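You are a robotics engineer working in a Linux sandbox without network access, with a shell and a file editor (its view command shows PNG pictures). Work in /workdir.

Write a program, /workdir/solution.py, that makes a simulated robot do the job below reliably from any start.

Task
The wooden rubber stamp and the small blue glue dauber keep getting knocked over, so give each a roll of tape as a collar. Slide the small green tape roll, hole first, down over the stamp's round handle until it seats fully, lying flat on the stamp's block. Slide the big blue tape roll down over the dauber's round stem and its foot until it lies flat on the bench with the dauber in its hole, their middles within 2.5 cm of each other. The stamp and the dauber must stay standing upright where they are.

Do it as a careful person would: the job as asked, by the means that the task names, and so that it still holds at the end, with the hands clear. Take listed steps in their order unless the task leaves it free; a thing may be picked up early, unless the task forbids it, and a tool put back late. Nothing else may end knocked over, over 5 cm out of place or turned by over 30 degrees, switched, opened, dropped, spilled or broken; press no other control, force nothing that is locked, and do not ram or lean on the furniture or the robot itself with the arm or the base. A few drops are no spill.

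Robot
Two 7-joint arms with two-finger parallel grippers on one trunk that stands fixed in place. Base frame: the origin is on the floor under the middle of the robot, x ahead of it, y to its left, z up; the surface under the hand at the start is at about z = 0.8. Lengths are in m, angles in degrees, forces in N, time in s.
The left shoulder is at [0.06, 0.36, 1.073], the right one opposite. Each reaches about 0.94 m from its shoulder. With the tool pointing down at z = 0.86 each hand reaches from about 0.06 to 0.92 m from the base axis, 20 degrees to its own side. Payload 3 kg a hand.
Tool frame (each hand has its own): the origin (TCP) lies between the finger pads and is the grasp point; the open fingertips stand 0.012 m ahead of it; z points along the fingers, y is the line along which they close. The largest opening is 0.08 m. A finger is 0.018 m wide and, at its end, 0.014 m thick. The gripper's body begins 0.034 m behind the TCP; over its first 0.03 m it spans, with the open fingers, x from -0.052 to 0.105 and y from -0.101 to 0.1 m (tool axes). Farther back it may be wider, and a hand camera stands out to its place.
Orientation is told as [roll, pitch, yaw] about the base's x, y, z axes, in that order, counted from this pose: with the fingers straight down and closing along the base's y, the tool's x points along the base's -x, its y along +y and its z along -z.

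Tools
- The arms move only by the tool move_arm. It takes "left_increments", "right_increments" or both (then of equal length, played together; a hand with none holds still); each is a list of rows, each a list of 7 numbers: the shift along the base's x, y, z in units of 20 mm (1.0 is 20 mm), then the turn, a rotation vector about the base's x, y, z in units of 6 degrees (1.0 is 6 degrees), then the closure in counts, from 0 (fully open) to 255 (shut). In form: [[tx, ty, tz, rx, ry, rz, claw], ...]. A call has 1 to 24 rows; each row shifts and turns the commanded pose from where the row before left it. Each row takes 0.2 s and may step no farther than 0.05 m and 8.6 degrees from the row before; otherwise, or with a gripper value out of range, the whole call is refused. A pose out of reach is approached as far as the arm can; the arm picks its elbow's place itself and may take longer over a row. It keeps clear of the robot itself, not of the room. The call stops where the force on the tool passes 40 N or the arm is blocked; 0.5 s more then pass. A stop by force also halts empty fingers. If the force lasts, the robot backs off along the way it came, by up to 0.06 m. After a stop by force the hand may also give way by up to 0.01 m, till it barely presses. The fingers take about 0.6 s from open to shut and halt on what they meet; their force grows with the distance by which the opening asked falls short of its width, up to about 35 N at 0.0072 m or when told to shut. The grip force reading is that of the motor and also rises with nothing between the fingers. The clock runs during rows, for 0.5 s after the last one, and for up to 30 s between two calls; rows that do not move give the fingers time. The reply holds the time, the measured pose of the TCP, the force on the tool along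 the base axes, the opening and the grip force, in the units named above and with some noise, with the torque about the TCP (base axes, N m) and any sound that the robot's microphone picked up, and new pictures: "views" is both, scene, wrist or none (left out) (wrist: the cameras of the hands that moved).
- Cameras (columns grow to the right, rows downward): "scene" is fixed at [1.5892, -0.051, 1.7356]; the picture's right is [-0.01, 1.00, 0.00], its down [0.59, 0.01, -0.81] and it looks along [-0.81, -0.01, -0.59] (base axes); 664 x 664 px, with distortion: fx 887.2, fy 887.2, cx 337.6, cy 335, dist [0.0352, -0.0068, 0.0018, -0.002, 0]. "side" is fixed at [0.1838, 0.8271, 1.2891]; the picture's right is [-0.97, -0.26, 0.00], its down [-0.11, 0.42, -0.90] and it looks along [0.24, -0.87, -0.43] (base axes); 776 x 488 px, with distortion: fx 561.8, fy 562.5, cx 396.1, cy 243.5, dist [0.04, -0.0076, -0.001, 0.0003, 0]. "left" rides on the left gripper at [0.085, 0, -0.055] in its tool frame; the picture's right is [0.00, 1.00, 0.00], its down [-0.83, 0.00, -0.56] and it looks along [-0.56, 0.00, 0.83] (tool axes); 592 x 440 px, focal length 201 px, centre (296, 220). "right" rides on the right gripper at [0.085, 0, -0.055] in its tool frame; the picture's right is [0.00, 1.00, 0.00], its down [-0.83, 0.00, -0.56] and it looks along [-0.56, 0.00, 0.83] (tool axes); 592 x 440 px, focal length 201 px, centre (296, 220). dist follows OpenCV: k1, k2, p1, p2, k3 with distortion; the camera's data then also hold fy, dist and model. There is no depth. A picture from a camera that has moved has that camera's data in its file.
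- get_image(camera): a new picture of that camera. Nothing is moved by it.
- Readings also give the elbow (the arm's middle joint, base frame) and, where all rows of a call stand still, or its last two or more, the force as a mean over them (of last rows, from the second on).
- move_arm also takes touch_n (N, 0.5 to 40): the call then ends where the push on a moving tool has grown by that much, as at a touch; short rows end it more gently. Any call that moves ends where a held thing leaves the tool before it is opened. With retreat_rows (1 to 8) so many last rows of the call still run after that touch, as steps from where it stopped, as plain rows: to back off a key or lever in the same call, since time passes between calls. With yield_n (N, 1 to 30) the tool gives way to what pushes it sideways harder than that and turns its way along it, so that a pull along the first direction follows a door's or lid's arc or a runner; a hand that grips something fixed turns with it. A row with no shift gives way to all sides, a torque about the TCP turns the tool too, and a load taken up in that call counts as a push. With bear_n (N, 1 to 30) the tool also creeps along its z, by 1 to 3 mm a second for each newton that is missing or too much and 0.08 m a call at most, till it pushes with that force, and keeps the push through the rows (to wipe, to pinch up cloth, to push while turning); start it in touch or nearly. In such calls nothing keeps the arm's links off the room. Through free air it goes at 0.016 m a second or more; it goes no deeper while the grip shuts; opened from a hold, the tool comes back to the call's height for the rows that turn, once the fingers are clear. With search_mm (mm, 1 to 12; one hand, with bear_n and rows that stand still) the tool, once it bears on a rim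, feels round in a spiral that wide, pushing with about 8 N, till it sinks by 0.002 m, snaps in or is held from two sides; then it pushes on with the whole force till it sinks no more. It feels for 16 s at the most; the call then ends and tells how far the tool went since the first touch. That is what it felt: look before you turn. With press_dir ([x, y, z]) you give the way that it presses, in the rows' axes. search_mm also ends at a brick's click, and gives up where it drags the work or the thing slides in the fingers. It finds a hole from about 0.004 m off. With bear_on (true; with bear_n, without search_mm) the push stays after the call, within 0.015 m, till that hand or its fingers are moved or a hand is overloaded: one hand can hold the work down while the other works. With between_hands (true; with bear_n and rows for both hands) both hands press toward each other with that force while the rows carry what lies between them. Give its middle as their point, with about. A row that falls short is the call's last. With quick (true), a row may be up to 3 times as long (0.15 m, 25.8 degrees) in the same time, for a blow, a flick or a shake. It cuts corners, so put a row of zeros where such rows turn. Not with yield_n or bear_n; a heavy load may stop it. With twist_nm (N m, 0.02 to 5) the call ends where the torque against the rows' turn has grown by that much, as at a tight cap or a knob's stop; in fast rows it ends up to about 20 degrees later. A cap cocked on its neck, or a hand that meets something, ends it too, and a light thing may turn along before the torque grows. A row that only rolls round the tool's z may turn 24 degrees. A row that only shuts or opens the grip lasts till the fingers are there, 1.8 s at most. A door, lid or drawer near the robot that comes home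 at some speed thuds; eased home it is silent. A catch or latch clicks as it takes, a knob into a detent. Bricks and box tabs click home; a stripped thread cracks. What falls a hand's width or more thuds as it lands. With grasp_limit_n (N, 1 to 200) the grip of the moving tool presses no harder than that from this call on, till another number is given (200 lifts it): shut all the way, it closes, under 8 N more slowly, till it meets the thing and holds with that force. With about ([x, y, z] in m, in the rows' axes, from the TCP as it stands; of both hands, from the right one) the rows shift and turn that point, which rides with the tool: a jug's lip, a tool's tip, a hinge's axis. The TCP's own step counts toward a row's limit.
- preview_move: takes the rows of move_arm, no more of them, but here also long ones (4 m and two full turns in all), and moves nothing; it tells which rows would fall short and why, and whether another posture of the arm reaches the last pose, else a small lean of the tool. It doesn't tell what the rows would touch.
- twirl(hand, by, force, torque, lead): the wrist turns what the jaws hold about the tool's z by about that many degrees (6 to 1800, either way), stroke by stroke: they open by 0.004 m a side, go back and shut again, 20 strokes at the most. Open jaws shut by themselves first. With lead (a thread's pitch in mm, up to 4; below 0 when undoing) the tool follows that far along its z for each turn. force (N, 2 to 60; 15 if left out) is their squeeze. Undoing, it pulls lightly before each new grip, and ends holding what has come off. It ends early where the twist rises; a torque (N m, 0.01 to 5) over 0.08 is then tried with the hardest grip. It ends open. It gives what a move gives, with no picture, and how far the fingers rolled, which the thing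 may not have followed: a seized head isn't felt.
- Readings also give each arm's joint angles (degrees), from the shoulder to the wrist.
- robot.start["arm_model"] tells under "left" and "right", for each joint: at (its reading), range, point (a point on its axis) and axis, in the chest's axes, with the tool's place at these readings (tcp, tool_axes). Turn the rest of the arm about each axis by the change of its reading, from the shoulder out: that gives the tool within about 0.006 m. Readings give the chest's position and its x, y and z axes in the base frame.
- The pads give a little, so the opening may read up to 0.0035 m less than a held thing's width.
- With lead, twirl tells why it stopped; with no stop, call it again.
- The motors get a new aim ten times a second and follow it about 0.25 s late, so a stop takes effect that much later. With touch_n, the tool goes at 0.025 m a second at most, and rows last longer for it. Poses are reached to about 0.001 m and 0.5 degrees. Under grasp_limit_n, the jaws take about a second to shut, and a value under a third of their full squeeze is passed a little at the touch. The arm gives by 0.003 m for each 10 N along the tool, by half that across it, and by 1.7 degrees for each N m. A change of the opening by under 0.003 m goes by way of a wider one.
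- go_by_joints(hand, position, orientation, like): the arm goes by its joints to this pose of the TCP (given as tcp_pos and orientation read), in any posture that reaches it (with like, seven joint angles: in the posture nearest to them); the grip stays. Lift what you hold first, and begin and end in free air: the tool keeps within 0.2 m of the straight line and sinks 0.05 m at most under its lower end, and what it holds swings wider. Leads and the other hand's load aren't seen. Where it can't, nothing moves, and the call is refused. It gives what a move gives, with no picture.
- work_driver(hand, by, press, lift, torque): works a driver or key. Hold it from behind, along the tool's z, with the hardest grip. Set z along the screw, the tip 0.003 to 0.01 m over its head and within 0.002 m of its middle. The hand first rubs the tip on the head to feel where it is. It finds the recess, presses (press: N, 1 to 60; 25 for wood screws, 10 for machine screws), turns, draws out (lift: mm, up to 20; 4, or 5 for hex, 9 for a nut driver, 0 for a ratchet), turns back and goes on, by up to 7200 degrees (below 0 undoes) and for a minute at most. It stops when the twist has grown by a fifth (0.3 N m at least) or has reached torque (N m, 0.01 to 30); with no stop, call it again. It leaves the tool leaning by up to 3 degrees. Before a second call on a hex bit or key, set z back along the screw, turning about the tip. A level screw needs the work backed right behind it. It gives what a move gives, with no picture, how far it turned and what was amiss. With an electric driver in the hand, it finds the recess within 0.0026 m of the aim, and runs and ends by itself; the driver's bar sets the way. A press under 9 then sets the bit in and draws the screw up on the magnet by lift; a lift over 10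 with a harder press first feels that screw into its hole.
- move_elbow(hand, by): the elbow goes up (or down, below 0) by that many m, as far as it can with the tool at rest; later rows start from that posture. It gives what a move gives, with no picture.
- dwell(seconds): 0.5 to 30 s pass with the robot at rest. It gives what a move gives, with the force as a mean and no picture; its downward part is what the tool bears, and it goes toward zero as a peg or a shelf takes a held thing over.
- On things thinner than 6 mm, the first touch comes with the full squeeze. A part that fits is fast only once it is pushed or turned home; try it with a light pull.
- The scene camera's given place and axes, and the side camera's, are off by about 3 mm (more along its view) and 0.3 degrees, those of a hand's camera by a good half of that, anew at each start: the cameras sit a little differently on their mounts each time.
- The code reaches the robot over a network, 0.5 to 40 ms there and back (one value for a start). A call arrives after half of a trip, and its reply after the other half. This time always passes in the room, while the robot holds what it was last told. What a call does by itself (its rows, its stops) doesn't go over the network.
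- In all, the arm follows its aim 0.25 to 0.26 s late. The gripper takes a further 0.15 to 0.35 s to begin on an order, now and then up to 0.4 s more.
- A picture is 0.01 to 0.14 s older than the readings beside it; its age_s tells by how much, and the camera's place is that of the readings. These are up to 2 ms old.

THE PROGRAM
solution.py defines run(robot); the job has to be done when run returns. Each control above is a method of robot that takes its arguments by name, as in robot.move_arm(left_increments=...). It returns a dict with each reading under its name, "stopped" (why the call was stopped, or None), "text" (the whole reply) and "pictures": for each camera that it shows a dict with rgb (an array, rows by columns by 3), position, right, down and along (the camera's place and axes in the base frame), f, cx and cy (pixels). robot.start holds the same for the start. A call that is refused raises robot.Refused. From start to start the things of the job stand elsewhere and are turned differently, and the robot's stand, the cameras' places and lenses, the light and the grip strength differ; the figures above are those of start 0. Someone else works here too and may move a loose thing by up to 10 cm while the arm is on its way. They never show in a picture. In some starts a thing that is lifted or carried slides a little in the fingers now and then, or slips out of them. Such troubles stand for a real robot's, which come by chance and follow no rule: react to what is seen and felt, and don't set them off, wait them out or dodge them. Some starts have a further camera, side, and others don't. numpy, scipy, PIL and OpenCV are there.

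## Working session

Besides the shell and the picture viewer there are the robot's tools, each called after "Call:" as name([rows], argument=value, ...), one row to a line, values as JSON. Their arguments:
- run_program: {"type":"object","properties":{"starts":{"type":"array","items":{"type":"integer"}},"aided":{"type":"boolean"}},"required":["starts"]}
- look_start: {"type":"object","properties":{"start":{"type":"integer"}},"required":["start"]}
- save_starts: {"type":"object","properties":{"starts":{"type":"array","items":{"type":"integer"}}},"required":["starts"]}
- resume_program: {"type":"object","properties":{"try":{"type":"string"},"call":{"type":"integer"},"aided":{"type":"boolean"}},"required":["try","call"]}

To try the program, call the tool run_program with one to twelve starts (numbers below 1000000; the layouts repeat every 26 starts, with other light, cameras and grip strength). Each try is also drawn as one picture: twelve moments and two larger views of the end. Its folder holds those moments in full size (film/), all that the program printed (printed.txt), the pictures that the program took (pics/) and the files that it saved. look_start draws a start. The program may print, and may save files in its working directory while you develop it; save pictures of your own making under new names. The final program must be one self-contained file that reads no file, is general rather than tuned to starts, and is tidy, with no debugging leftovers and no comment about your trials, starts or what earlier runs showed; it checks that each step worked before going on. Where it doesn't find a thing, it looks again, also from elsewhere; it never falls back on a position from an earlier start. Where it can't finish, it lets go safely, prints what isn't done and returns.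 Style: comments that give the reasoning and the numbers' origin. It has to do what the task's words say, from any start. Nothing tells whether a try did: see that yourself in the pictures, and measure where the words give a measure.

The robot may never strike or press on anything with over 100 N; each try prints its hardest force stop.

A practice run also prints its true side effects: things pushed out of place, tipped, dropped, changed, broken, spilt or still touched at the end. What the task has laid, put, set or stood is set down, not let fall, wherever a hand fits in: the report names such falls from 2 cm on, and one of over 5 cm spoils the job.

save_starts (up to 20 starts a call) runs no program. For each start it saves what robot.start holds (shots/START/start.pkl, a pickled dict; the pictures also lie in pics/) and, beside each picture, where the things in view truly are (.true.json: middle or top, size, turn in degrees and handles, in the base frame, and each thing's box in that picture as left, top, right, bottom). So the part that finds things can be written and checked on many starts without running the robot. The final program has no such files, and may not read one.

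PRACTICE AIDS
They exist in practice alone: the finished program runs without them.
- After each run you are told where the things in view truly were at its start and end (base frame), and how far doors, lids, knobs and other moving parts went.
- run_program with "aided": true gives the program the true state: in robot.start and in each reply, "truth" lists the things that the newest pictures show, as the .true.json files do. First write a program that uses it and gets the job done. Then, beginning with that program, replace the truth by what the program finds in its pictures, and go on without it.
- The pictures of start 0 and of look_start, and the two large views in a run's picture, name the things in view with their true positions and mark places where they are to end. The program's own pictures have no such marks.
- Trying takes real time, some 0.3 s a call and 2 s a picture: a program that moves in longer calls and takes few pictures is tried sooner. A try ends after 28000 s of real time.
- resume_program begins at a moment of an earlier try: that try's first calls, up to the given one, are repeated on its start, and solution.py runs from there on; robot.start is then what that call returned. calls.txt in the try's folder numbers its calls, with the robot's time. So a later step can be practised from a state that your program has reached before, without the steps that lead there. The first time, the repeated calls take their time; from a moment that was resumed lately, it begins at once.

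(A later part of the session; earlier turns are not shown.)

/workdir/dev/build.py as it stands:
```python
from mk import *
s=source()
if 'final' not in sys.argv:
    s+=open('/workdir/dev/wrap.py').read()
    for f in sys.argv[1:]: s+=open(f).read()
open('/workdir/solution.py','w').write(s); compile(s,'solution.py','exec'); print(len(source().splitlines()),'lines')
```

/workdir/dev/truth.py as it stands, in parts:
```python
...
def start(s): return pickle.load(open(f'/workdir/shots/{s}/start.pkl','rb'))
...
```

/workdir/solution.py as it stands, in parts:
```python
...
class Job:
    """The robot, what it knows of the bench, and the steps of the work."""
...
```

Call:
run_program(starts=[200,201,202,203,204,205,206,207,208,209,210,211])

```text
start 200: the program ran to its end; ended at 141 s after 67 calls; force stops 0; side effects: none; picture: runs/021_start200/film.png
truly, at the start (base frame, m): insulating tape middle [0.525, -0.172, 0.809], turned -64.0 degrees; rubber stamp middle [0.84, -0.079, 0.839], turned 145.0 degrees; masking tape middle [0.406, 0.361, 0.812], turned -90.0 degrees; steel bench top top [0.688, 0.125, 0.8], turned -90.0 degrees; press platen middle [0.701, -0.243, 0.946], slid to -0.0 (shut 0.0, open 0.07); pine blank middle [0.619, 0.195, 0.834], turned -89.0 degrees; cork pad middle [0.615, 0.348, 0.811], turned -90.0 degrees; cork pad middle [0.616, 0.346, 0.808], turned -93.0 degrees; pine blank middle [0.62, 0.197, 0.822], turned -90.0 degrees; cork pad middle [0.615, 0.349, 0.805], turned -88.0 degrees; green cork tray middle [0.615, 0.348, 0.809], turned -90.0 degrees; pine blank middle [0.62, 0.195, 0.81], turned -88.0 degrees; clamp pad middle [0.577, -0.334, 0.83], slid to -0.0 (shut 0.0, open 0.03); blue parts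 box middle [0.62, 0.138, 0.822], turned -90.0 degrees; green feed lever middle [0.863, 0.305, 0.883], turned to -25.0 degrees (shut -25.0, open 25.0); pine blank middle [0.622, 0.08, 0.834], turned -88.0 degrees
truly, at the end (base frame, m): insulating tape middle [0.84, -0.078, 0.826], turned -57.0 degrees; rubber stamp middle [0.84, -0.079, 0.839], turned 145.0 degrees; masking tape middle [0.324, 0.101, 0.812], turned 80.0 degrees; steel bench top top [0.688, 0.125, 0.8], turned -90.0 degrees
truly, parts that move: press platen slides from 0 (shut) to 70 (open) mm: -0 at the start, -0 to -0 on the way, -0 at the end; clamp pad slides from 0 (shut) to 30 (open) mm: -0 at the start, -0 to -0 on the way, -0 at the end; green feed lever turns from -25 (shut) to 25 (open) degrees: -25 at the start, -25 to -25 on the way, -25 at the end; black vacuum lever turns from -25 (shut) to 25 (open) degrees: -25 at the start, -25 to -25 on the way, -25 at the end; yellow clamp lever turns from -25 (shut) to 25 (open) degrees: -25 at the start, -25 to -25 on the way, -25 at the end; transfer pusher slides from 0 (shut) to 122 (open) mm: -0 at the start, -0 to -0 on the way, -0 at the end; red press lever turns from -25 (shut) to 25 (open) degrees: -25 at the start, -25 to -25 on the way, -25 at the end; blue transfer lever turns from -25 (shut) to 25 (open) degrees: -25 at the start, -25 to -25 on the way, -25 at the end
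Done: the green tape roll around the rubber stamp.
Done: the blue tape roll around the glue dauber.

start 201: the program ran to its end; ended at 118 s after 77 calls; force stops 0; side effects: none; picture: runs/021_start201/film.png
truly, at the start (base frame, m): insulating tape middle [0.419, -0.465, 0.809], turned 127.0 degrees; rubber stamp middle [0.573, -0.371, 0.839], turned 89.0 degrees; masking tape middle [0.407, 0.051, 0.812], turned -174.0 degrees; steel bench top top [0.738, -0.075, 0.8], turned -90.0 degrees; clamp pad middle [0.627, -0.534, 0.83], slid to -0.0 (shut 0.0, open 0.03); blue glue dauber middle [0.44, -0.265, 0.826], turned -90.0 degrees; pine blank middle [0.669, -0.054, 0.834], turned -89.0 degrees; pine blank middle [0.67, -0.052, 0.822], turned -91.0 degrees; pine blank middle [0.67, -0.054, 0.81], turned -88.0 degrees; blue parts box middle [0.67, -0.111, 0.822], turned -90.0 degrees; pine blank middle [0.672, -0.169, 0.834], turned -88.0 degrees; clear acrylic offcut middle [0.544, -0.804, 0.755], turned -108.0 degrees; pine blank middle [0.671, -0.169, 0.822], turned -88.0 degrees; press platen middle [0.751, -0.443, 0.946], slid to -0.0 (shut 0.0, open 0.07); cork pad middle [0.665, 0.099, 0.811], turned -90.0 degrees; cork pad middle [0.666, 0.097, 0.808], turned -93.0 degrees
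truly, at the end (base frame, m): insulating tape middle [0.573, -0.37, 0.826], turned 116.0 degrees; rubber stamp middle [0.573, -0.371, 0.839], turned 89.0 degrees; masking tape middle [0.448, -0.266, 0.812], turned 155.0 degrees; steel bench top top [0.738, -0.075, 0.8], turned -90.0 degrees
truly, parts that move: clamp pad slides from 0 (shut) to 30 (open) mm: -0 at the start, -0 to -0 on the way, -0 at the end; press platen slides from 0 (shut) to 70 (open) mm: -0 at the start, -0 to -0 on the way, -0 at the end; fittings drawer slides from 0 (shut) to 340 (open) mm: 0 at the start, 0 to 0 on the way, 0 at the end; packing drawer slides from 0 (shut) to 340 (open) mm: 0 at the start, 0 to 0 on the way, 0 at the end; transfer pusher slides from 0 (shut) to 122 (open) mm: -0 at the start, -0 to -0 on the way, -0 at the end; tools drawer slides from 0 (shut) to 340 (open) mm: 0 at the start, 0 to 0 on the way, 0 at the end; stock drawer slides from 0 (shut) to 340 (open) mm: 0 at the start, 0 to 0 on the way, 0 at the end
Setback: the green tape roll has slipped out of the fingers.
Done: the green tape roll around the rubber stamp.
Done: the blue tape roll around the glue dauber.

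start 202: the program ran to its end; ended at 227 s after 93 calls; force stops 0; side effects: none; picture: runs/021_start202/film.png
truly, at the start (base frame, m): insulating tape middle [0.407, -0.3, 0.809], turned 36.0 degrees; rubber stamp middle [0.787, -0.309, 0.839], turned 81.0 degrees; masking tape middle [0.428, 0.378, 0.812], turned -74.0 degrees; steel bench top top [0.738, -0.075, 0.8], turned -90.0 degrees; blue glue dauber middle [0.481, -0.287, 0.826], turned -90.0 degrees; press platen middle [0.751, -0.443, 0.946], slid to -0.0 (shut 0.0, open 0.07); cork pad middle [0.665, 0.144, 0.811], turned -90.0 degrees; cork pad middle [0.666, 0.142, 0.808], turned -93.0 degrees; cork pad middle [0.665, 0.145, 0.805], turned -88.0 degrees; green cork tray middle [0.665, 0.144, 0.809], turned -90.0 degrees; pine blank middle [0.669, -0.009, 0.834], turned -89.0 degrees; pine blank middle [0.67, -0.007, 0.822], turned -90.0 degrees; grooved pine coaster middle [0.655, 0.284, 0.806], turned -82.0 degrees; clamp pad middle [0.627, -0.534, 0.83], slid to -0.0 (shut 0.0, open 0.03); pine blank middle [0.67, -0.009, 0.81], turned -88.0 degrees; pine blank middle [0.672, -0.124, 0.834], turned -88.0 degrees
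truly, at the end (base frame, m): insulating tape middle [0.786, -0.31, 0.826], turned 157.0 degrees; rubber stamp middle [0.787, -0.309, 0.839], turned 81.0 degrees; masking tape middle [0.437, 0.372, 0.812], turned -74.0 degrees; steel bench top top [0.738, -0.075, 0.8], turned -90.0 degrees
truly, parts that move: press platen slides from 0 (shut) to 70 (open) mm: -0 at the start, -0 to -0 on the way, -0 at the end; clamp pad slides from 0 (shut) to 30 (open) mm: -0 at the start, -0 to -0 on the way, -0 at the end; fittings drawer slides from 0 (shut) to 340 (open) mm: 0 at the start, 0 to 0 on the way, 0 at the end; packing drawer slides from 0 (shut) to 340 (open) mm: 0 at the start, 0 to 0 on the way, 0 at the end; black vacuum lever turns from -25 (shut) to 25 (open) degrees: -25 at the start, -25 to -25 on the way, -25 at the end; yellow clamp lever turns from -25 (shut) to 25 (open) degrees: -25 at the start, -25 to -25 on the way, -25 at the end; red press lever turns from -25 (shut) to 25 (open) degrees: -25 at the start, -25 to -25 on the way, -25 at the end; transfer pusher slides from 0 (shut) to 122 (open) mm: -0 at the start, -0 to -0 on the way, -0 at the end
Setback: the green tape roll has moved under the hand.
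Setback: the green tape roll had slid to the fingertips and was laid down.
Setback: the left hand finds no clear way.
Setback: the left hand finds no clear way.
Setback: the left hand finds no clear way.
Setback: the left hand finds no clear way.
Setback: the left hand finds no clear way.
Setback: the left hand finds no clear way.
Setback: the left hand finds no clear way.
Setback: the left hand finds no clear way.
Setback: the left hand finds no clear way.
Setback: the left hand finds no clear way.
Setback: the left hand finds no clear way.
Setback: the left hand finds no clear way.
Done: the green tape roll around the rubber stamp.
NOT DONE: the blue tape roll around the glue dauber.

start 203: the program ran to its end; ended at 111 s after 62 calls; force stops 0; side effects: none; picture: runs/021_start203/film.png
truly, at the start (base frame, m): insulating tape middle [0.35, -0.352, 0.809], turned -115.0 degrees; rubber stamp middle [0.89, -0.353, 0.839], turned 90.0 degrees; masking tape middle [0.408, 0.263, 0.812], turned -15.0 degrees; steel bench top top [0.738, -0.125, 0.8], turned -90.0 degrees; press platen middle [0.751, -0.493, 0.946], slid to -0.0 (shut 0.0, open 0.07); clamp pad middle [0.627, -0.584, 0.83], slid to -0.0 (shut 0.0, open 0.03); cork pad middle [0.665, 0.048, 0.811], turned -90.0 degrees; cork pad middle [0.666, 0.046, 0.808], turned -93.0 degrees; cork pad middle [0.665, 0.049, 0.805], turned -88.0 degrees; green cork tray middle [0.665, 0.048, 0.809], turned -90.0 degrees; pine blank middle [0.669, -0.105, 0.834], turned -89.0 degrees; pine blank middle [0.672, -0.22, 0.834], turned -88.0 degrees; pine blank middle [0.67, -0.103, 0.822], turned -90.0 degrees; blue glue dauber middle [0.409, -0.087, 0.826], turned -90.0 degrees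; pine blank middle [0.671, -0.22, 0.822], turned -88.0 degrees; pine blank middle [0.67, -0.105, 0.81], turned -88.0 degrees
truly, at the end (base frame, m): insulating tape middle [0.89, -0.352, 0.826], turned -20.0 degrees; rubber stamp middle [0.89, -0.353, 0.839], turned 90.0 degrees; masking tape middle [0.416, -0.09, 0.812], turned -69.0 degrees; steel bench top top [0.738, -0.125, 0.8], turned -90.0 degrees
truly, parts that move: press platen slides from 0 (shut) to 70 (open) mm: -0 at the start, -0 to -0 on the way, -0 at the end; clamp pad slides from 0 (shut) to 30 (open) mm: -0 at the start, -0 to -0 on the way, -0 at the end; fittings drawer slides from 0 (shut) to 340 (open) mm: 0 at the start, 0 to 0 on the way, 0 at the end; packing drawer slides from 0 (shut) to 340 (open) mm: 0 at the start, 0 to 0 on the way, 0 at the end; black vacuum lever turns from -25 (shut) to 25 (open) degrees: -25 at the start, -25 to -25 on the way, -25 at the end; yellow clamp lever turns from -25 (shut) to 25 (open) degrees: -25 at the start, -25 to -25 on the way, -25 at the end; red press lever turns from -25 (shut) to 25 (open) degrees: -25 at the start, -25 to -25 on the way, -25 at the end; tools drawer slides from 0 (shut) to 340 (open) mm: 0 at the start, 0 to 0 on the way, 0 at the end
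Done: the green tape roll around the rubber stamp.
Done: the blue tape roll around the glue dauber.

start 204: the program ran to its end; ended at 109 s after 60 calls; force stops 0; side effects: none; picture: runs/021_start204/film.png
truly, at the start (base frame, m): insulating tape middle [0.502, -0.008, 0.809], turned 157.0 degrees; rubber stamp middle [0.584, -0.409, 0.839], turned 9.0 degrees; masking tape middle [0.405, 0.237, 0.812], turned 35.0 degrees; steel bench top top [0.738, 0.025, 0.8], turned -90.0 degrees; press platen middle [0.751, -0.343, 0.946], slid to -0.0 (shut 0.0, open 0.07); cork pad middle [0.665, 0.196, 0.811], turned -90.0 degrees; cork pad middle [0.666, 0.194, 0.808], turned -93.0 degrees; cork pad middle [0.665, 0.197, 0.805], turned -88.0 degrees; green cork tray middle [0.665, 0.196, 0.809], turned -90.0 degrees; blue glue dauber middle [0.506, 0.087, 0.826], turned -90.0 degrees; grooved pine coaster middle [0.655, 0.336, 0.806], turned -82.0 degrees; clamp pad middle [0.627, -0.434, 0.83], slid to -0.0 (shut 0.0, open 0.03); pine blank middle [0.669, 0.043, 0.834], turned -89.0 degrees; pine blank middle [0.672, -0.072, 0.834], turned -88.0 degrees; pine blank middle [0.67, 0.045, 0.822], turned -91.0 degrees; pine blank middle [0.671, -0.072, 0.822], turned -88.0 degrees
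truly, at the end (base frame, m): insulating tape middle [0.584, -0.411, 0.826], turned 125.0 degrees; rubber stamp middle [0.584, -0.409, 0.839], turned 9.0 degrees; masking tape middle [0.499, 0.089, 0.812], turned 3.0 degrees; steel bench top top [0.738, 0.025, 0.8], turned -90.0 degrees
truly, parts that move: press platen slides from 0 (shut) to 70 (open) mm: -0 at the start, -0 to -0 on the way, -0 at the end; clamp pad slides from 0 (shut) to 30 (open) mm: -0 at the start, -0 to -0 on the way, -0 at the end; fittings drawer slides from 0 (shut) to 340 (open) mm: 0 at the start, 0 to 0 on the way, 0 at the end; transfer pusher slides from 0 (shut) to 122 (open) mm: -0 at the start, -0 to -0 on the way, -0 at the end; packing drawer slides from 0 (shut) to 340 (open) mm: 0 at the start, 0 to 0 on the way, 0 at the end; tools drawer slides from 0 (shut) to 340 (open) mm: 0 at the start, 0 to 0 on the way, 0 at the end; stock drawer slides from 0 (shut) to 340 (open) mm: 0 at the start, 0 to 0 on the way, 0 at the end
Done: the green tape roll around the rubber stamp.
Done: the blue tape roll around the glue dauber.

start 205: the program ran to its end; ended at 122 s after 66 calls; force stops 0; side effects: none; picture: runs/021_start205/film.png
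truly, at the start (base frame, m): insulating tape middle [0.508, -0.185, 0.809], turned -48.0 degrees; rubber stamp middle [0.858, -0.133, 0.839], turned 45.0 degrees; masking tape middle [0.41, 0.33, 0.812], turned 166.0 degrees; steel bench top top [0.788, -0.025, 0.8], turned -90.0 degrees; cork pad middle [0.715, 0.184, 0.811], turned -90.0 degrees; cork pad middle [0.716, 0.182, 0.808], turned -93.0 degrees; cork pad middle [0.715, 0.185, 0.805], turned -88.0 degrees; green cork tray middle [0.715, 0.184, 0.809], turned -90.0 degrees; blue glue dauber middle [0.492, -0.003, 0.826], turned -90.0 degrees; grooved pine coaster middle [0.705, 0.324, 0.806], turned -82.0 degrees; pine blank middle [0.719, 0.031, 0.834], turned -89.0 degrees; pine blank middle [0.72, 0.033, 0.822], turned -90.0 degrees; pine blank middle [0.72, 0.031, 0.81], turned -88.0 degrees; tools drawer middle [0.506, 0.257, 0.675], slid to 0.0 (shut 0.0, open 0.34); press platen middle [0.801, -0.393, 0.946], slid to -0.0 (shut 0.0, open 0.07); blue parts box middle [0.72, -0.026, 0.822], turned -90.0 degrees
truly, at the end (base frame, m): insulating tape middle [0.858, -0.132, 0.826], turned 124.0 degrees; rubber stamp middle [0.858, -0.133, 0.839], turned 45.0 degrees; masking tape middle [0.484, -0.003, 0.812], turned 71.0 degrees; steel bench top top [0.788, -0.025, 0.8], turned -90.0 degrees
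truly, parts that move: tools drawer slides from 0 (shut) to 340 (open) mm: 0 at the start, 0 to 0 on the way, 0 at the end; press platen slides from 0 (shut) to 70 (open) mm: -0 at the start, -0 to -0 on the way, -0 at the end; clamp pad slides from 0 (shut) to 30 (open) mm: -0 at the start, -0 to -0 on the way, -0 at the end; fittings drawer slides from 0 (shut) to 340 (open) mm: 0 at the start, 0 to 0 on the way, 0 at the end; packing drawer slides from 0 (shut) to 340 (open) mm: 0 at the start, 0 to 0 on the way, 0 at the end; black vacuum lever turns from -25 (shut) to 25 (open) degrees: -25 at the start, -25 to -25 on the way, -25 at the end; yellow clamp lever turns from -25 (shut) to 25 (open) degrees: -25 at the start, -25 to -25 on the way, -25 at the end; red press lever turns from -25 (shut) to 25 (open) degrees: -25 at the start, -25 to -25 on the way, -25 at the end
Setback: the green tape roll has moved under the hand.
Done: the green tape roll around the rubber stamp.
Done: the blue tape roll around the glue dauber.

start 206: the program ran to its end; ended at 131 s after 80 calls; force stops 0; side effects: none; picture: runs/021_start206/film.png
truly, at the start (base frame, m): insulating tape middle [0.334, -0.273, 0.809], turned 174.0 degrees; rubber stamp middle [0.615, -0.261, 0.839], turned 141.0 degrees; masking tape middle [0.465, 0.474, 0.812], turned 120.0 degrees; steel bench top top [0.738, 0.025, 0.8], turned -90.0 degrees; press platen middle [0.751, -0.343, 0.946], slid to -0.0 (shut 0.0, open 0.07); pine blank middle [0.669, 0.09, 0.834], turned -89.0 degrees; cork pad middle [0.665, 0.243, 0.811], turned -90.0 degrees; cork pad middle [0.666, 0.241, 0.808], turned -93.0 degrees; cork pad middle [0.665, 0.244, 0.805], turned -88.0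 degrees; green cork tray middle [0.665, 0.243, 0.809], turned -90.0 degrees; pine blank middle [0.67, 0.092, 0.822], turned -91.0 degrees; blue glue dauber middle [0.478, -0.017, 0.826], turned -90.0 degrees; pine blank middle [0.67, 0.09, 0.81], turned -88.0 degrees; pine blank middle [0.672, -0.025, 0.834], turned -88.0 degrees; clamp pad middle [0.627, -0.434, 0.83], slid to -0.0 (shut 0.0, open 0.03); pine blank middle [0.671, -0.025, 0.822], turned -88.0 degrees
truly, at the end (base frame, m): insulating tape middle [0.615, -0.26, 0.826], turned -128.0 degrees; rubber stamp middle [0.615, -0.261, 0.839], turned 141.0 degrees; masking tape middle [0.471, -0.018, 0.812], turned 18.0 degrees; steel bench top top [0.738, 0.025, 0.8], turned -90.0 degrees
truly, parts that move: press platen slides from 0 (shut) to 70 (open) mm: -0 at the start, -0 to -0 on the way, -0 at the end; clamp pad slides from 0 (shut) to 30 (open) mm: -0 at the start, -0 to -0 on the way, -0 at the end; fittings drawer slides from 0 (shut) to 340 (open) mm: 0 at the start, 0 to 0 on the way, 0 at the end; packing drawer slides from 0 (shut) to 340 (open) mm: 0 at the start, 0 to 0 on the way, 0 at the end; tools drawer slides from 0 (shut) to 340 (open) mm: 0 at the start, 0 to 0 on the way, 0 at the end; stock drawer slides from 0 (shut) to 340 (open) mm: 0 at the start, 0 to 0 on the way, 0 at the end
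Setback: the green tape roll has slipped out of the fingers.
Done: the green tape roll around the rubber stamp.
Done: the blue tape roll around the glue dauber.

start 207: the program ran to its end; ended at 111 s after 61 calls; force stops 0; side effects: none; picture: runs/021_start207/film.png
truly, at the start (base frame, m): insulating tape middle [0.575, -0.305, 0.809], turned 122.0 degrees; rubber stamp middle [0.695, -0.316, 0.839], turned 45.0 degrees; masking tape middle [0.489, 0.197, 0.812], turned -134.0 degrees; steel bench top top [0.788, -0.075, 0.8], turned -90.0 degrees; pine blank middle [0.719, -0.061, 0.834], turned -89.0 degrees; cork pad middle [0.715, 0.092, 0.811], turned -90.0 degrees; cork pad middle [0.716, 0.09, 0.808], turned -93.0 degrees; pine blank middle [0.72, -0.059, 0.822], turned -90.0 degrees; cork pad middle [0.715, 0.093, 0.805], turned -88.0 degrees; green cork tray middle [0.715, 0.092, 0.809], turned -90.0 degrees; pine blank middle [0.72, -0.061, 0.81], turned -88.0 degrees; blue parts box middle [0.72, -0.118, 0.822], turned -90.0 degrees; blue glue dauber middle [0.448, -0.164, 0.826], turned -90.0 degrees; pine blank middle [0.722, -0.176, 0.834], turned -88.0 degrees; grooved pine coaster middle [0.705, 0.232, 0.806], turned -82.0 degrees; pine blank middle [0.721, -0.176, 0.822], turned -88.0 degrees
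truly, at the end (base frame, m): insulating tape middle [0.695, -0.313, 0.826], turned 8.0 degrees; rubber stamp middle [0.695, -0.314, 0.839], turned 45.0 degrees; masking tape middle [0.455, -0.168, 0.812], turned 128.0 degrees; steel bench top top [0.788, -0.075, 0.8], turned -90.0 degrees
truly, parts that move: clamp pad slides from 0 (shut) to 30 (open) mm: -0 at the start, -0 to -0 on the way, -0 at the end; press platen slides from 0 (shut) to 70 (open) mm: -0 at the start, -0 to -0 on the way, -0 at the end; fittings drawer slides from 0 (shut) to 340 (open) mm: 0 at the start, 0 to 0 on the way, 0 at the end; black vacuum lever turns from -25 (shut) to 25 (open) degrees: -25 at the start, -25 to -25 on the way, -25 at the end
Done: the green tape roll around the rubber stamp.
Done: the blue tape roll around the glue dauber.

start 208: the program ran to its end; ended at 127 s after 65 calls; force stops 0; side effects: none; picture: runs/021_start208/film.png
truly, at the start (base frame, m): insulating tape middle [0.525, -0.312, 0.809], turned -166.0 degrees; rubber stamp middle [0.816, -0.335, 0.839], turned 179.0 degrees; masking tape middle [0.431, 0.301, 0.812], turned 124.0 degrees; steel bench top top [0.688, -0.075, 0.8], turned -90.0 degrees; cork pad middle [0.631, 0.115, 0.811], turned -90.0 degrees; cork pad middle [0.632, 0.113, 0.808], turned -93.0 degrees; cork pad middle [0.631, 0.116, 0.805], turned -88.0 degrees; blue glue dauber middle [0.427, -0.314, 0.826], turned -90.0 degrees; green cork tray middle [0.631, 0.115, 0.809], turned -90.0 degrees; pine blank middle [0.635, -0.038, 0.834], turned -89.0 degrees; press platen middle [0.701, -0.443, 0.946], slid to -0.0 (shut 0.0, open 0.07); pine blank middle [0.636, -0.036, 0.822], turned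 -90.0 degrees; grooved pine coaster middle [0.621, 0.255, 0.806], turned -82.0 degrees; pine blank middle [0.636, -0.038, 0.81], turned -88.0 degrees; clamp pad middle [0.577, -0.534, 0.83], slid to -0.0 (shut 0.0, open 0.03); green feed lever middle [0.863, 0.105, 0.883], turned to -25.0 degrees (shut -25.0, open 25.0)
truly, at the end (base frame, m): insulating tape middle [0.816, -0.333, 0.826], turned -144.0 degrees; rubber stamp middle [0.816, -0.335, 0.839], turned 179.0 degrees; masking tape middle [0.434, -0.319, 0.812], turned 68.0 degrees; steel bench top top [0.688, -0.075, 0.8], turned -90.0 degrees
truly, parts that move: press platen slides from 0 (shut) to 70 (open) mm: -0 at the start, -0 to -0 on the way, -0 at the end; clamp pad slides from 0 (shut) to 30 (open) mm: -0 at the start, -0 to -0 on the way, -0 at the end; green feed lever turns from -25 (shut) to 25 (open) degrees: -25 at the start, -25 to -25 on the way, -25 at the end; fittings drawer slides from 0 (shut) to 340 (open) mm: 0 at the start, 0 to 0 on the way, 0 at the end; black vacuum lever turns from -25 (shut) to 25 (open) degrees: -25 at the start, -25 to -25 on the way, -25 at the end; yellow clamp lever turns from -25 (shut) to 25 (open) degrees: -25 at the start, -25 to -25 on the way, -25 at the end; red press lever turns from -25 (shut) to 25 (open) degrees: -25 at the start, -25 to -25 on the way, -25 at the end; tools drawer slides from 0 (shut) to 340 (open) mm: 0 at the start, 0 to 0 on the way, 0 at the end
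Setback: the blue tape roll has moved under the hand.
Done: the green tape roll around the rubber stamp.
Done: the blue tape roll around the glue dauber.

start 209: the program ran to its end; ended at 121 s after 70 calls; force stops 0; side effects: none; picture: runs/021_start209/film.png
truly, at the start (base frame, m): insulating tape middle [0.439, -0.233, 0.809], turned -81.0 degrees; rubber stamp middle [0.514, -0.382, 0.839], turned 127.0 degrees; masking tape middle [0.451, 0.078, 0.812], turned -154.0 degrees; steel bench top top [0.688, -0.075, 0.8], turned -90.0 degrees; pine blank middle [0.619, -0.038, 0.834], turned -89.0 degrees; pine blank middle [0.62, -0.036, 0.822], turned -90.0 degrees; pine blank middle [0.62, -0.038, 0.81], turned -88.0 degrees; pine blank middle [0.622, -0.153, 0.834], turned -88.0 degrees; blue parts box middle [0.62, -0.095, 0.822], turned -90.0 degrees; pine blank middle [0.621, -0.153, 0.822], turned -88.0 degrees; pine blank middle [0.622, -0.153, 0.81], turned -90.0 degrees; cork pad middle [0.615, 0.115, 0.811], turned -90.0 degrees; cork pad middle [0.616, 0.113, 0.808], turned -93.0 degrees; cork pad middle [0.615, 0.116, 0.805], turned -88.0 degrees; green cork tray middle [0.615, 0.115, 0.809], turned -90.0 degrees; clamp pad middle [0.577, -0.534, 0.83], slid to -0.0 (shut 0.0, open 0.03)
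truly, at the end (base frame, m): insulating tape middle [0.514, -0.38, 0.826], turned -65.0 degrees; rubber stamp middle [0.514, -0.381, 0.839], turned 127.0 degrees; masking tape middle [0.361, -0.275, 0.812], turned 169.0 degrees; steel bench top top [0.688, -0.075, 0.8], turned -90.0 degrees
truly, parts that move: clamp pad slides from 0 (shut) to 30 (open) mm: -0 at the start, -0 to -0 on the way, -0 at the end; press platen slides from 0 (shut) to 70 (open) mm: -0 at the start, -0 to -0 on the way, -0 at the end; transfer pusher slides from 0 (shut) to 122 (open) mm: -0 at the start, -0 to -0 on the way, -0 at the end; fittings drawer slides from 0 (shut) to 340 (open) mm: 0 at the start, 0 to 0 on the way, 0 at the end; packing drawer slides from 0 (shut) to 340 (open) mm: 0 at the start, 0 to 0 on the way, 0 at the end
Setback: the green tape roll has moved under the hand.
Done: the green tape roll around the rubber stamp.
Done: the blue tape roll around the glue dauber.

start 210: the program ran to its end; ended at 103 s after 62 calls; force stops 0; side effects: none; picture: runs/021_start210/film.png
truly, at the start (base frame, m): insulating tape middle [0.427, -0.185, 0.809], turned -172.0 degrees; rubber stamp middle [0.538, -0.122, 0.839], turned -29.0 degrees; masking tape middle [0.393, 0.294, 0.812], turned 99.0 degrees; steel bench top top [0.738, 0.025, 0.8], turned -90.0 degrees; blue glue dauber middle [0.498, 0.135, 0.826], turned -90.0 degrees; cork pad middle [0.665, 0.249, 0.811], turned -90.0 degrees; cork pad middle [0.666, 0.247, 0.808], turned -93.0 degrees; cork pad middle [0.665, 0.25, 0.805], turned -88.0 degrees; green cork tray middle [0.665, 0.249, 0.809], turned -90.0 degrees; press platen middle [0.751, -0.343, 0.946],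 slid to -0.0 (shut 0.0, open 0.07); pine blank middle [0.669, 0.096, 0.834], turned -89.0 degrees; pine blank middle [0.672, -0.019, 0.834], turned -88.0 degrees; pine blank middle [0.67, 0.098, 0.822], turned -91.0 degrees; grooved pine coaster middle [0.655, 0.389, 0.806], turned -82.0 degrees; pine blank middle [0.671, -0.019, 0.822], turned -88.0 degrees; pine blank middle [0.67, 0.096, 0.81], turned -88.0 degrees
truly, at the end (base frame, m): insulating tape middle [0.538, -0.122, 0.826], turned -164.0 degrees; rubber stamp middle [0.538, -0.122, 0.839], turned -29.0 degrees; masking tape middle [0.492, 0.137, 0.812], turned 146.0 degrees; steel bench top top [0.738, 0.025, 0.8], turned -90.0 degrees
truly, parts that move: press platen slides from 0 (shut) to 70 (open) mm: -0 at the start, -0 to -0 on the way, -0 at the end; clamp pad slides from 0 (shut) to 30 (open) mm: -0 at the start, -0 to -0 on the way, -0 at the end; fittings drawer slides from 0 (shut) to 340 (open) mm: 0 at the start, 0 to 0 on the way, 0 at the end; packing drawer slides from 0 (shut) to 340 (open) mm: 0 at the start, 0 to 0 on the way, 0 at the end; tools drawer slides from 0 (shut) to 340 (open) mm: 0 at the start, 0 to 0 on the way, 0 at the end; stock drawer slides from 0 (shut) to 340 (open) mm: 0 at the start, 0 to 0 on the way, 0 at the end
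Done: the green tape roll around the rubber stamp.
Done: the blue tape roll around the glue dauber.

start 211: the program ran to its end; ended at 103 s after 60 calls; force stops 0; side effects: none; picture: runs/021_start211/film.png
truly, at the start (base frame, m): insulating tape middle [0.52, -0.216, 0.809], turned -105.0 degrees; rubber stamp middle [0.538, -0.125, 0.839], turned 157.0 degrees; masking tape middle [0.481, 0.19, 0.812], turned -110.0 degrees; steel bench top top [0.738, 0.025, 0.8], turned -90.0 degrees; press platen middle [0.751, -0.343, 0.946], slid to -0.0 (shut 0.0, open 0.07); blue glue dauber middle [0.506, 0.058, 0.826], turned -90.0 degrees; clamp pad middle [0.627, -0.434, 0.83], slid to -0.0 (shut 0.0, open 0.03); cork pad middle [0.665, 0.197, 0.811], turned -90.0 degrees; cork pad middle [0.666, 0.195, 0.808], turned -93.0 degrees; cork pad middle [0.665, 0.198, 0.805], turned -88.0 degrees; green cork tray middle [0.665, 0.197, 0.809], turned -90.0 degrees; pine blank middle [0.669, 0.044, 0.834], turned -89.0 degrees; pine blank middle [0.67, 0.046, 0.822], turned -91.0 degrees; pine blank middle [0.67, 0.044, 0.81], turned -88.0 degrees; grooved pine coaster middle [0.655, 0.337, 0.806], turned -82.0 degrees; pine blank middle [0.672, -0.071, 0.834], turned -88.0 degrees
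truly, at the end (base frame, m): insulating tape middle [0.537, -0.125, 0.826], turned 130.0 degrees; rubber stamp middle [0.538, -0.125, 0.839], turned 157.0 degrees; masking tape middle [0.501, 0.053, 0.812], turned -131.0 degrees
truly, parts that move: press platen slides from 0 (shut) to 70 (open) mm: -0 at the start, -0 to -0 on the way, -0 at the end; clamp pad slides from 0 (shut) to 30 (open) mm: -0 at the start, -0 to -0 on the way, -0 at the end; fittings drawer slides from 0 (shut) to 340 (open) mm: 0 at the start, 0 to 0 on the way, 0 at the end; transfer pusher slides from 0 (shut) to 122 (open) mm: -0 at the start, -0 to -0 on the way, -0 at the end; packing drawer slides from 0 (shut) to 340 (open) mm: 0 at the start, 0 to 0 on the way, 0 at the end; tools drawer slides from 0 (shut) to 340 (open) mm: 0 at the start, 0 to 0 on the way, 0 at the end
Done: the green tape roll around the rubber stamp.
Done: the blue tape roll around the glue dauber.
```

View /workdir/runs/021_start202/film.png

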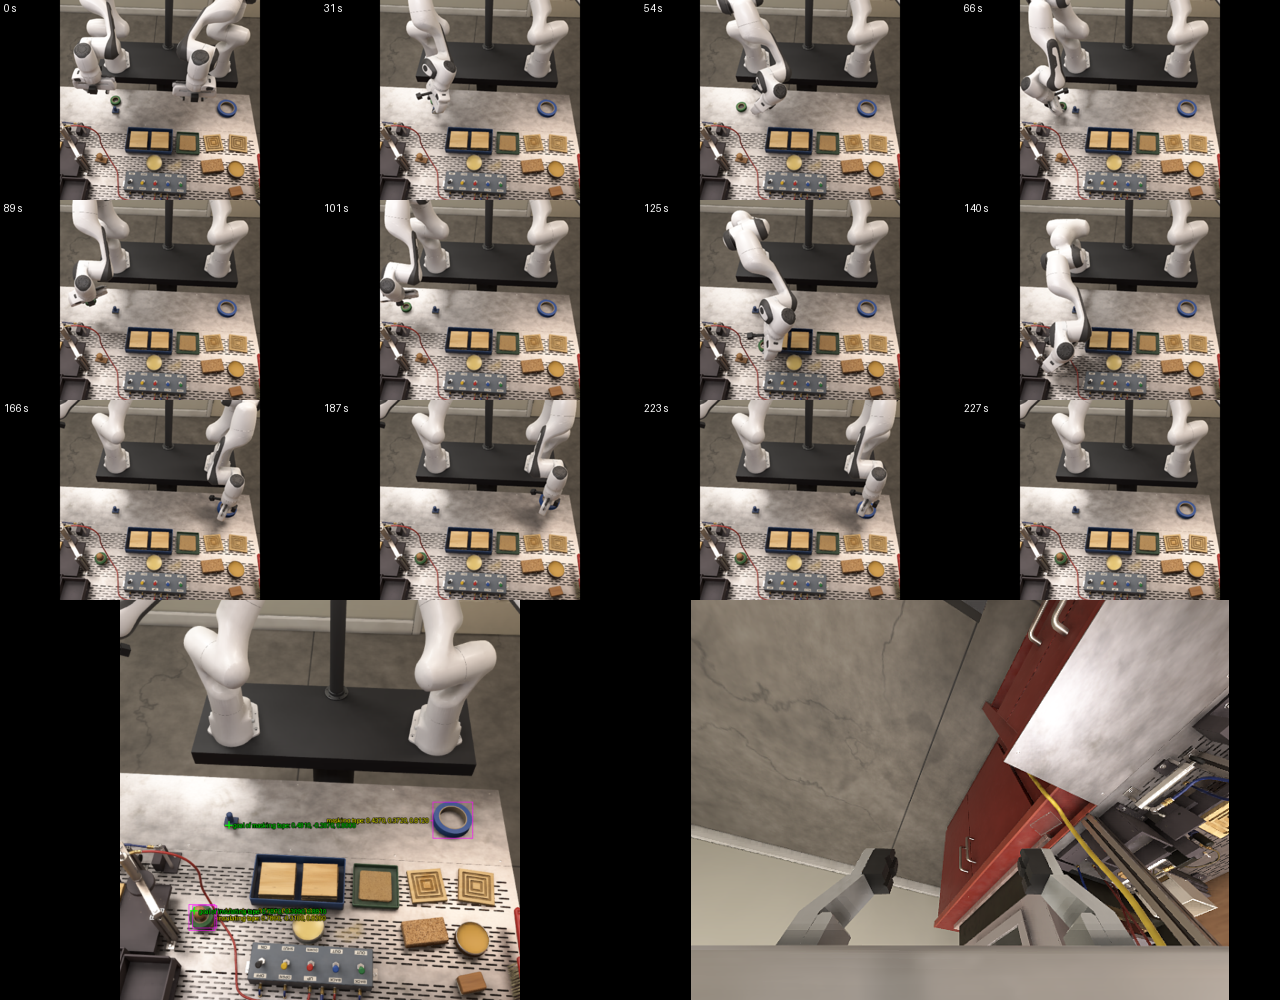

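```bash
cd /workdir && ls runs/021_start202 runs/021_start202/pics | tr '\n' ' '; echo; cut -c1-220 runs/021_start202/calls.txt | tail -45; cat dev/wrap.py
```

```text
runs/021_start202: calls.txt film film.png pics printed.txt solution.py  runs/021_start202/pics: 000_left.json 000_left.png 000_right.json 000_right.png 000_scene.json 000_scene.png 000_side.json 000_side.png 007_right.json 007_right.png 010_right.json 010_right.png 019_right.json 019_right.png 022_right.json 022_right.png 024_right.json 024_right.png 029_right.json 029_right.png 033_right.json 033_right.png 047_right.json 047_right.png 049_right.json 049_right.png 052_right.json 052_right.png 056_right.json 056_right.png 060_right.json 060_right.png 064_right.json 064_right.png 066_right.json 066_right.png 068_right.json 068_right.png 074_right.json 074_right.png 082_left.json 082_left.png 085_left.json 085_left.png 087_left.json 087_left.png 091_left.json 091_left.png 092_left.json 092_left.png 094_left.json 094_left.png 095_left.json 095_left.png 096_left.json 096_left.png 097_left.json 097_left.png 099_left.json 099_left.png 100_left.json 100_left.png 101_left.json 101_left.png 102_left.json 102_left.png 104_left.json 104_left.png 105_left.json 105_left.png 115_scene.json 115_scene.png 116_right.json 116_right.png 117_left.json 117_left.png 118_side.json 118_side.png 
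49 133.4 s move_arm
50 133.5 s get_image
51 134.7 s move_arm
52 134.7 s get_image
53 135.9 s move_arm
54 138.0 s move_arm
55 139.6 s move_arm
56 143.5 s move_arm
57 143.6 s get_image
58 147.4 s move_arm
59 152.7 s move_arm
60 156.1 s move_arm
61 157.6 s move_arm
62 161.9 s move_arm
63 161.9 s get_image
64 165.8 s move_arm
65 165.8 s get_image
66 167.8 s move_arm
67 167.8 s get_image
68 169.6 s move_arm
69 170.8 s move_arm
70 171.9 s move_arm
71 171.9 s get_image
72 175.1 s get_image
73 178.2 s get_image
74 181.2 s get_image
75 184.1 s get_image
76 187.2 s get_image
77 190.2 s get_image
78 193.3 s get_image
79 196.6 s get_image
80 199.9 s get_image
81 203.0 s get_image
82 205.9 s get_image
83 211.3 s move_arm
84 216.7 s move_arm
85 217.7 s dwell
86 219.3 s move_arm
87 221.6 s move_arm
88 222.6 s move_arm
89 227.1 s move_arm
90 227.1 s get_image
91 227.2 s get_image
92 227.3 s get_image
93 227.4 s get_image


# ===== practice wrapper =====
import pickle as _pk, time as _tm, traceback as _tb
_run=run; _LOG=[]; _PICS=[]
def _f(x):
    if isinstance(x,Pose): return 'P%s/t%.0f'%(np.round(x.p,4).tolist(),x.tilt)
    if isinstance(x,Thing): return x.name.split()[0]
    if isinstance(x,View): return 'V'+x.camera+str(getattr(x,'n',''))
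    if isinstance(x,Grip): return f'Grip({x.hand},{np.degrees(np.arctan2(-x.tool.R[0,2],-x.tool.R[2,2])):.0f},w{x.width*1e3:.0f})'
    if isinstance(x,np.ndarray): return str(np.round(x if x.ndim==1 else x.reshape(-1,x.shape[-1])[-1],4 if x.shape[-1]==3 else 3).tolist())
    if isinstance(x,(list,tuple)): return '('+','.join(_f(y) for y in x)+')' if len(x)<5 else '[%d]'%len(x)
    if isinstance(x,(float,np.floating)): return '%.4g'%x
    if isinstance(x,(Job,Planner,Bench,dict)): return ''
    return str(x)[:90]
def _trace(owner,name,extra=None):
    f=getattr(owner,name,None)
    if f is None: return
    def g(*a,**k):
        t0=_tm.process_time(); r='EXC'
        try: r=f(*a,**k); return r
        except Exception as e: r='EXC '+str(e); raise
        finally: _LOG.append(f"{_J[0].reading['t'] if _J else 0:6.1f} {name} {' '.join(_f(x) for x in a)} -> {_f(r)} {extra(*a) if extra else ''}"+(f" [{_tm.process_time()-t0:.1f}s]" if _tm.process_time()-t0>1 else ''))
    setattr(owner,name,g)
_J=[]
_oi=Job.__init__
def _init(s,r): _oi(s,r); _J[:]=[s]
Job.__init__=_init
_ov=Job.view
def _view(s,c,p=None):
    p=p or s.robot.get_image(camera=c)['pictures'][c]; v=_ov(s,c,p); v.n=len(_PICS)
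    _PICS.append((f"t{s.reading['t']}",c,p,{**{k:x for k,x in s.reading.items() if k!='pictures'},'mount':{h:m.copy() for h,m in s.mount.items()}})); return v
Job.view=_view
_trace(Job,'move',lambda s,h,st,*a:f"err{np.round((s.tool(h).p-np.array(st)[-1][:3])*1e3,1).tolist()} F{s.reading[h+'_force']} o{s.opening(h)} {[v for k,v in s.reading.items() if 'sound' in k or 'heard' in k] or ''}")
_trace(Job,'set_jaws',lambda s,h,o:f"o{s.opening(h)} {s.reading[h+'_grip_force']}N F{s.reading[h+'_force']}")
_trace(Job,'measure',lambda s,t,*a:_f(s.where.get(t)))
_trace(Job,'spot',lambda s,t,*a:_f(s.where.get(t)))
_trace(Job,'see_hold',lambda s,*a:_f(s.held)+' '+(_f(s.tool(s.grip.hand)*s.held) if s.grip else ''))
_trace(Job,'is_collared',lambda s,r,*a:_f(s.where.get(r)))
for _n in ('choose_grip','look_at','locate','put_down','best_stance'): _trace(Job,_n)
_trace(Planner,'route')
import sys as _sy
def _tf(name,callers):
    f=globals()[name]
    def g(*a,**k):
        r=f(*a,**k); c=_sy._getframe(1).f_code.co_name
        if c in callers: _LOG.append(f"         .{name} {_f(a[0]) if isinstance(a[0],View) else ''} {_f(a[1]) if len(a)>1 and isinstance(a[1],Thing) else ''} {_f(r)}")
        return r
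    globals()[name]=g
_C=('measure','see_hold','is_collared','put_on','survey','spot','<genexpr>','pick','resurvey')
for _n in ('confirm','match','glimpse','find','find_trays','find_plan'): _tf(_n,_C)
_ob=Job.best_collar_way
def _bcw(s,*a):
    r=_ob(s,*a)
    if s.grip: _LOG.append('         .plan '+_f(r))
    return r
Job.best_collar_way=_bcw
_os=Job.send
def _send(s,*a,**k):
    r=_os(s,*a,**k)
    r0=r; r=r and (s.reading['stopped'] or 'LEANT')
    if r and ('as much as was asked' not in r or 'leant' in s.reading['text']) or 'sound' in s.reading['text'] or 'heard' in s.reading['text']: _LOG.append('   !! '+str(r)[:75]+' '+str({k:v for k,v in s.reading.items() if k not in ('pictures','text') and not k.startswith(('left','right','chest','stopped'))}))
    return r0
Job.send=_send
def run(robot):
    try: _main(robot) if '_main' in globals() else _run(robot)
    except Exception: print(_tb.format_exc()[-900:]); raise
    finally:
        open('log.txt','w').write('\n'.join(_LOG)+'\n'); _pk.dump(_PICS[:60],open('pics.pkl','wb'))
```

```bash
cd /workdir && cp solution.py final_v3.py && cat > dev/x24.py <<'EOF'

_ot=Job.travel
def _travel(s,hand,goal):
    try: return _ot(s,hand,goal)
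    except Setback as e:
        if 'no clear way' in str(e) and not getattr(s,'_dumped',0):
            s._dumped=1
            P=lambda p:(p.p,p.R)
            _pk.dump(dict(start={k:v for k,v in s.robot.start.items() if k!='pictures'},reading={k:v for k,v in s.reading.items() if k!='pictures'},yaw=s.yaw,goal=goal,hand=hand,
               plan=P(s.bench.plan),trays=P(s.bench.trays),where={t.name:P(p) for t,p in s.where.items()},held=P(s.held),grip=s.grip and (P(s.grip.tool),s.grip.width,s.grip.cost)),open('state.pkl','wb'))
        raise
Job.travel=_travel
EOF
python3 dev/build.py dev/x24.py; cat dev/mk.py; cat dev/t13.py
```

```text
1462 lines
import glob,sys,types
def source(): return ''.join(open(f).read() for f in sorted(glob.glob('/workdir/src/*.py')))
def load():
    open('/workdir/dev/sol.py','w').write(source())
    import sol; return sol
from t12 import *
from multiprocessing import Pool
class FR:
    def __init__(s,st): s.start=st
def mkjob(s):
    st=start(s); T=alltruth(s); R,o=frame(s); tr,_=find_trays(sviews(s)); J=Job(FR(st)); J.bench=Bench(Pose(o,R),tr)
    T.setdefault('blue glue dauber',dict(centre=[.319,.103,.826] if s==18 else [.4,.1,.826],yaw=90))
    J.where={th:Pose(np.array(T[n]['centre'])-th.middle,turn('z',0 if th.hole else T[n]['yaw'])) for n,th in NM.items()}; return J
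def limit(J,g,W,ex,op):
    pl=J.planner(g.hand,ex,False); A=pl.arm; q=A.follow(pl.joints,np.linspace(pl.stance,W[:1],14,axis=1))[0][:,-1]; path,_=A.follow(q,W[None]); C,r=A.balls(path,hand_balls(g.hand,op))
    D=np.array([x.distance(C[0])-r for x in pl.obstacles]).min(1); j,k=np.unravel_index(D.argmin(),D.shape); return f'{(ON+["thing"]*9)[j]}-{BN[k]} {D.min()*1e3:.0f}' if D.min()<.025 else ''
def one(s):
    J=mkjob(s); out=f'{s}'
    for roll,peg in ((GREEN,STAMP),(BLUE,DAUBER)):
        g,y,c=J.choose_grip(roll,peg); l,y2,gap=J.best_collar_way(g,g.held,peg,J.arms[g.hand].yaws(J.where[peg].p,5))
        out+=f' | {g.hand[0]}{np.degrees(np.arctan2(-g.tool.R[0,2],-g.tool.R[2,2])):.0f} y{y:.0f} c{c:.1f} {limit(J,g,g.pick_way(J.where[roll],y),[roll],g.opening)} > y{y2:.0f} c{l:.1f} g{gap*1e3:.0f} '+limit(J,g,collar_way(roll,g.held,peg,J.where[peg],y2,gap),[roll,peg],g.loose)
        J.where[GREEN]=Pose(J.where[STAMP].p+UP*BLOCK_TOP)
    return out
if __name__=='__main__':
    cv2.setNumThreads(1)
    for o in Pool(2).map(one,eval(sys.argv[1])): print(o)
```

Call:
run_program(starts=[202])

```text
start 202: the program ran to its end; ended at 143 s after 70 calls; force stops 0; side effects: none; picture: runs/022_start202/film.png
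truly, at the start (base frame, m): insulating tape middle [0.407, -0.3, 0.809], turned 36.0 degrees; rubber stamp middle [0.787, -0.309, 0.839], turned 81.0 degrees; masking tape middle [0.428, 0.378, 0.812], turned -74.0 degrees; steel bench top top [0.738, -0.075, 0.8], turned -90.0 degrees; blue glue dauber middle [0.481, -0.287, 0.826], turned -90.0 degrees; press platen middle [0.751, -0.443, 0.946], slid to -0.0 (shut 0.0, open 0.07); cork pad middle [0.665, 0.144, 0.811], turned -90.0 degrees; cork pad middle [0.666, 0.142, 0.808], turned -93.0 degrees; cork pad middle [0.665, 0.145, 0.805], turned -88.0 degrees; green cork tray middle [0.665, 0.144, 0.809], turned -90.0 degrees; pine blank middle [0.669, -0.009, 0.834], turned -89.0 degrees; pine blank middle [0.67, -0.007, 0.822], turned -90.0 degrees; grooved pine coaster middle [0.655, 0.284, 0.806], turned -82.0 degrees; clamp pad middle [0.627, -0.534, 0.83], slid to -0.0 (shut 0.0, open 0.03); pine blank middle [0.67, -0.009, 0.81], turned -88.0 degrees; pine blank middle [0.672, -0.124, 0.834], turned -88.0 degrees
truly, at the end (base frame, m): insulating tape middle [0.787, -0.308, 0.826], turned -24.0 degrees; rubber stamp middle [0.787, -0.309, 0.839], turned 81.0 degrees; masking tape middle [0.487, -0.289, 0.812], turned 8.0 degrees; steel bench top top [0.738, -0.075, 0.8], turned -90.0 degrees
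truly, parts that move: press platen slides from 0 (shut) to 70 (open) mm: -0 at the start, -0 to -0 on the way, -0 at the end; clamp pad slides from 0 (shut) to 30 (open) mm: -0 at the start, -0 to -0 on the way, -0 at the end; fittings drawer slides from 0 (shut) to 340 (open) mm: 0 at the start, 0 to 0 on the way, 0 at the end; packing drawer slides from 0 (shut) to 340 (open) mm: 0 at the start, 0 to 0 on the way, 0 at the end; black vacuum lever turns from -25 (shut) to 25 (open) degrees: -25 at the start, -25 to -25 on the way, -25 at the end; yellow clamp lever turns from -25 (shut) to 25 (open) degrees: -25 at the start, -25 to -25 on the way, -25 at the end; red press lever turns from -25 (shut) to 25 (open) degrees: -25 at the start, -25 to -25 on the way, -25 at the end; tools drawer slides from 0 (shut) to 340 (open) mm: 0 at the start, 0 to 0 on the way, 0 at the end
Setback: the green tape roll has moved under the hand.
Done: the green tape roll around the rubber stamp.
Done: the blue tape roll around the glue dauber.
```

```bash
cd /workdir && grep -n -E "choose_grip|route|plan|best_stance|see_hold" runs/022_start202/log.txt | cut -c1-250 | tail -22; cat > solution.py <<'EOF'
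import pickle
def run(robot):
    pickle.dump(dict(robot.start), open('state.pkl','wb'))
EOF
```

```text
45:         .plan (16.41,52.71,0.024)
46:  65.2 best_stance  right [28] -> (5.549,[0.811, -0.233, 0.918, 67.708, 0.044, 10.0]) 
47:  65.2 route  [0.811, -0.233, 0.918, 67.708, 0.044, 10.0] [0.011, -0.015, 0.017, 0.012] P[-0.0074, -0.0009, 0.0188]/t155 -> ([0.811, -0.233, 0.918, 67.708, 0.044, 10.0],4.267)  [1.3s]
50:  72.3 see_hold  -> Vright10 P[-0.0074, -0.0015, 0.0183]/t155 P[0.8128, -0.2283, 0.8991]/t15
53:         .plan (21.08,52.71,0.032)
54:  72.3 route  [0.787, -0.309, 0.919, 52.708, -0.045, 24.556] [0.012, -0.015, 0.017, 0.012] P[-0.0074, -0.0015, 0.0183]/t155 -> ([0.787, -0.309, 0.919, 52.708, -0.045, 24.556],4.139)  [1.3s]
58:  76.6 see_hold  -> Vright11 P[-0.0072, -0.0013, 0.0184]/t155 P[0.787, -0.3108, 0.8985]/t1
62:  78.2 see_hold  -> Vright12 P[-0.0071, -0.0014, 0.0186]/t155 P[0.7878, -0.311, 0.8832]/t0
66:  79.3 see_hold  -> Vright13 P[-0.007, -0.0015, 0.0188]/t155 P[0.7888, -0.3097, 0.8769]/t0
76:  86.9 choose_grip  blue glue -> (Grip(right,-0,w18),-11.47,0.4689) 
78:  89.2 route  [0.42, 0.335, 0.904, -11.466, 0.113, 0.121] [0.0, 0.0, -0.255, 0.055] None -> ([0.42, 0.335, 0.904, -11.466, 0.113, 0.121],5.893) 
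93: 113.3 see_hold  -> Vright18 P[0.0004, 0.0452, 0.0227]/t180 P[0.4258, 0.3753, 0.8811]/t0
94:         .plan (0.5604,72.7,0)
95: 113.3 best_stance  right [28] -> (0.4739,[0.561, -0.211, 0.896, 72.699, -0.157, 0.0]) 
96: 113.3 route  [0.561, -0.211, 0.896, 72.699, -0.157, 0.0] [-0.042, 0.034, 0.01, 0.014] P[0.0004, 0.0452, 0.0227]/t180 -> ([0.561, -0.211, 0.896, 72.699, -0.157, 0.0],1.599)  [1.3s]
99: 119.5 see_hold  -> Vright19 P[0.0004, 0.0453, 0.0232]/t180 P[0.5184, -0.1974, 0.8728]/t0
102:         .plan (0.09724,72.7,0)
103: 119.5 route  [0.532, -0.304, 0.896, 72.699, -0.06, -0.263] [-0.042, 0.034, 0.011, 0.014] P[0.0004, 0.0453, 0.0232]/t180 -> ([0.532, -0.304, 0.896, 72.699, -0.06, -0.263],0.8182)  [1.3s]
106: 122.5 see_hold  -> Vright20 P[0.0001, 0.0452, 0.0233]/t180 P[0.4898, -0.2907, 0.8721]/t0
110: 124.2 see_hold  -> Vright21 P[0.0001, 0.0449, 0.0233]/t180 P[0.4891, -0.2905, 0.8584]/t0
114: 125.5 see_hold  -> Vright22 P[0.0, 0.0448, 0.0235]/t180 P[0.4892, -0.2912, 0.849]/t0
124: 136.2 route  [0.199, -0.659, 1.103, -65.0, 0.0, 0.0] [0.0, 0.0, -0.255, 0.055] None -> ([0.199, -0.659, 1.103, -65.0, 0.0, 0.0],1.501) 
```

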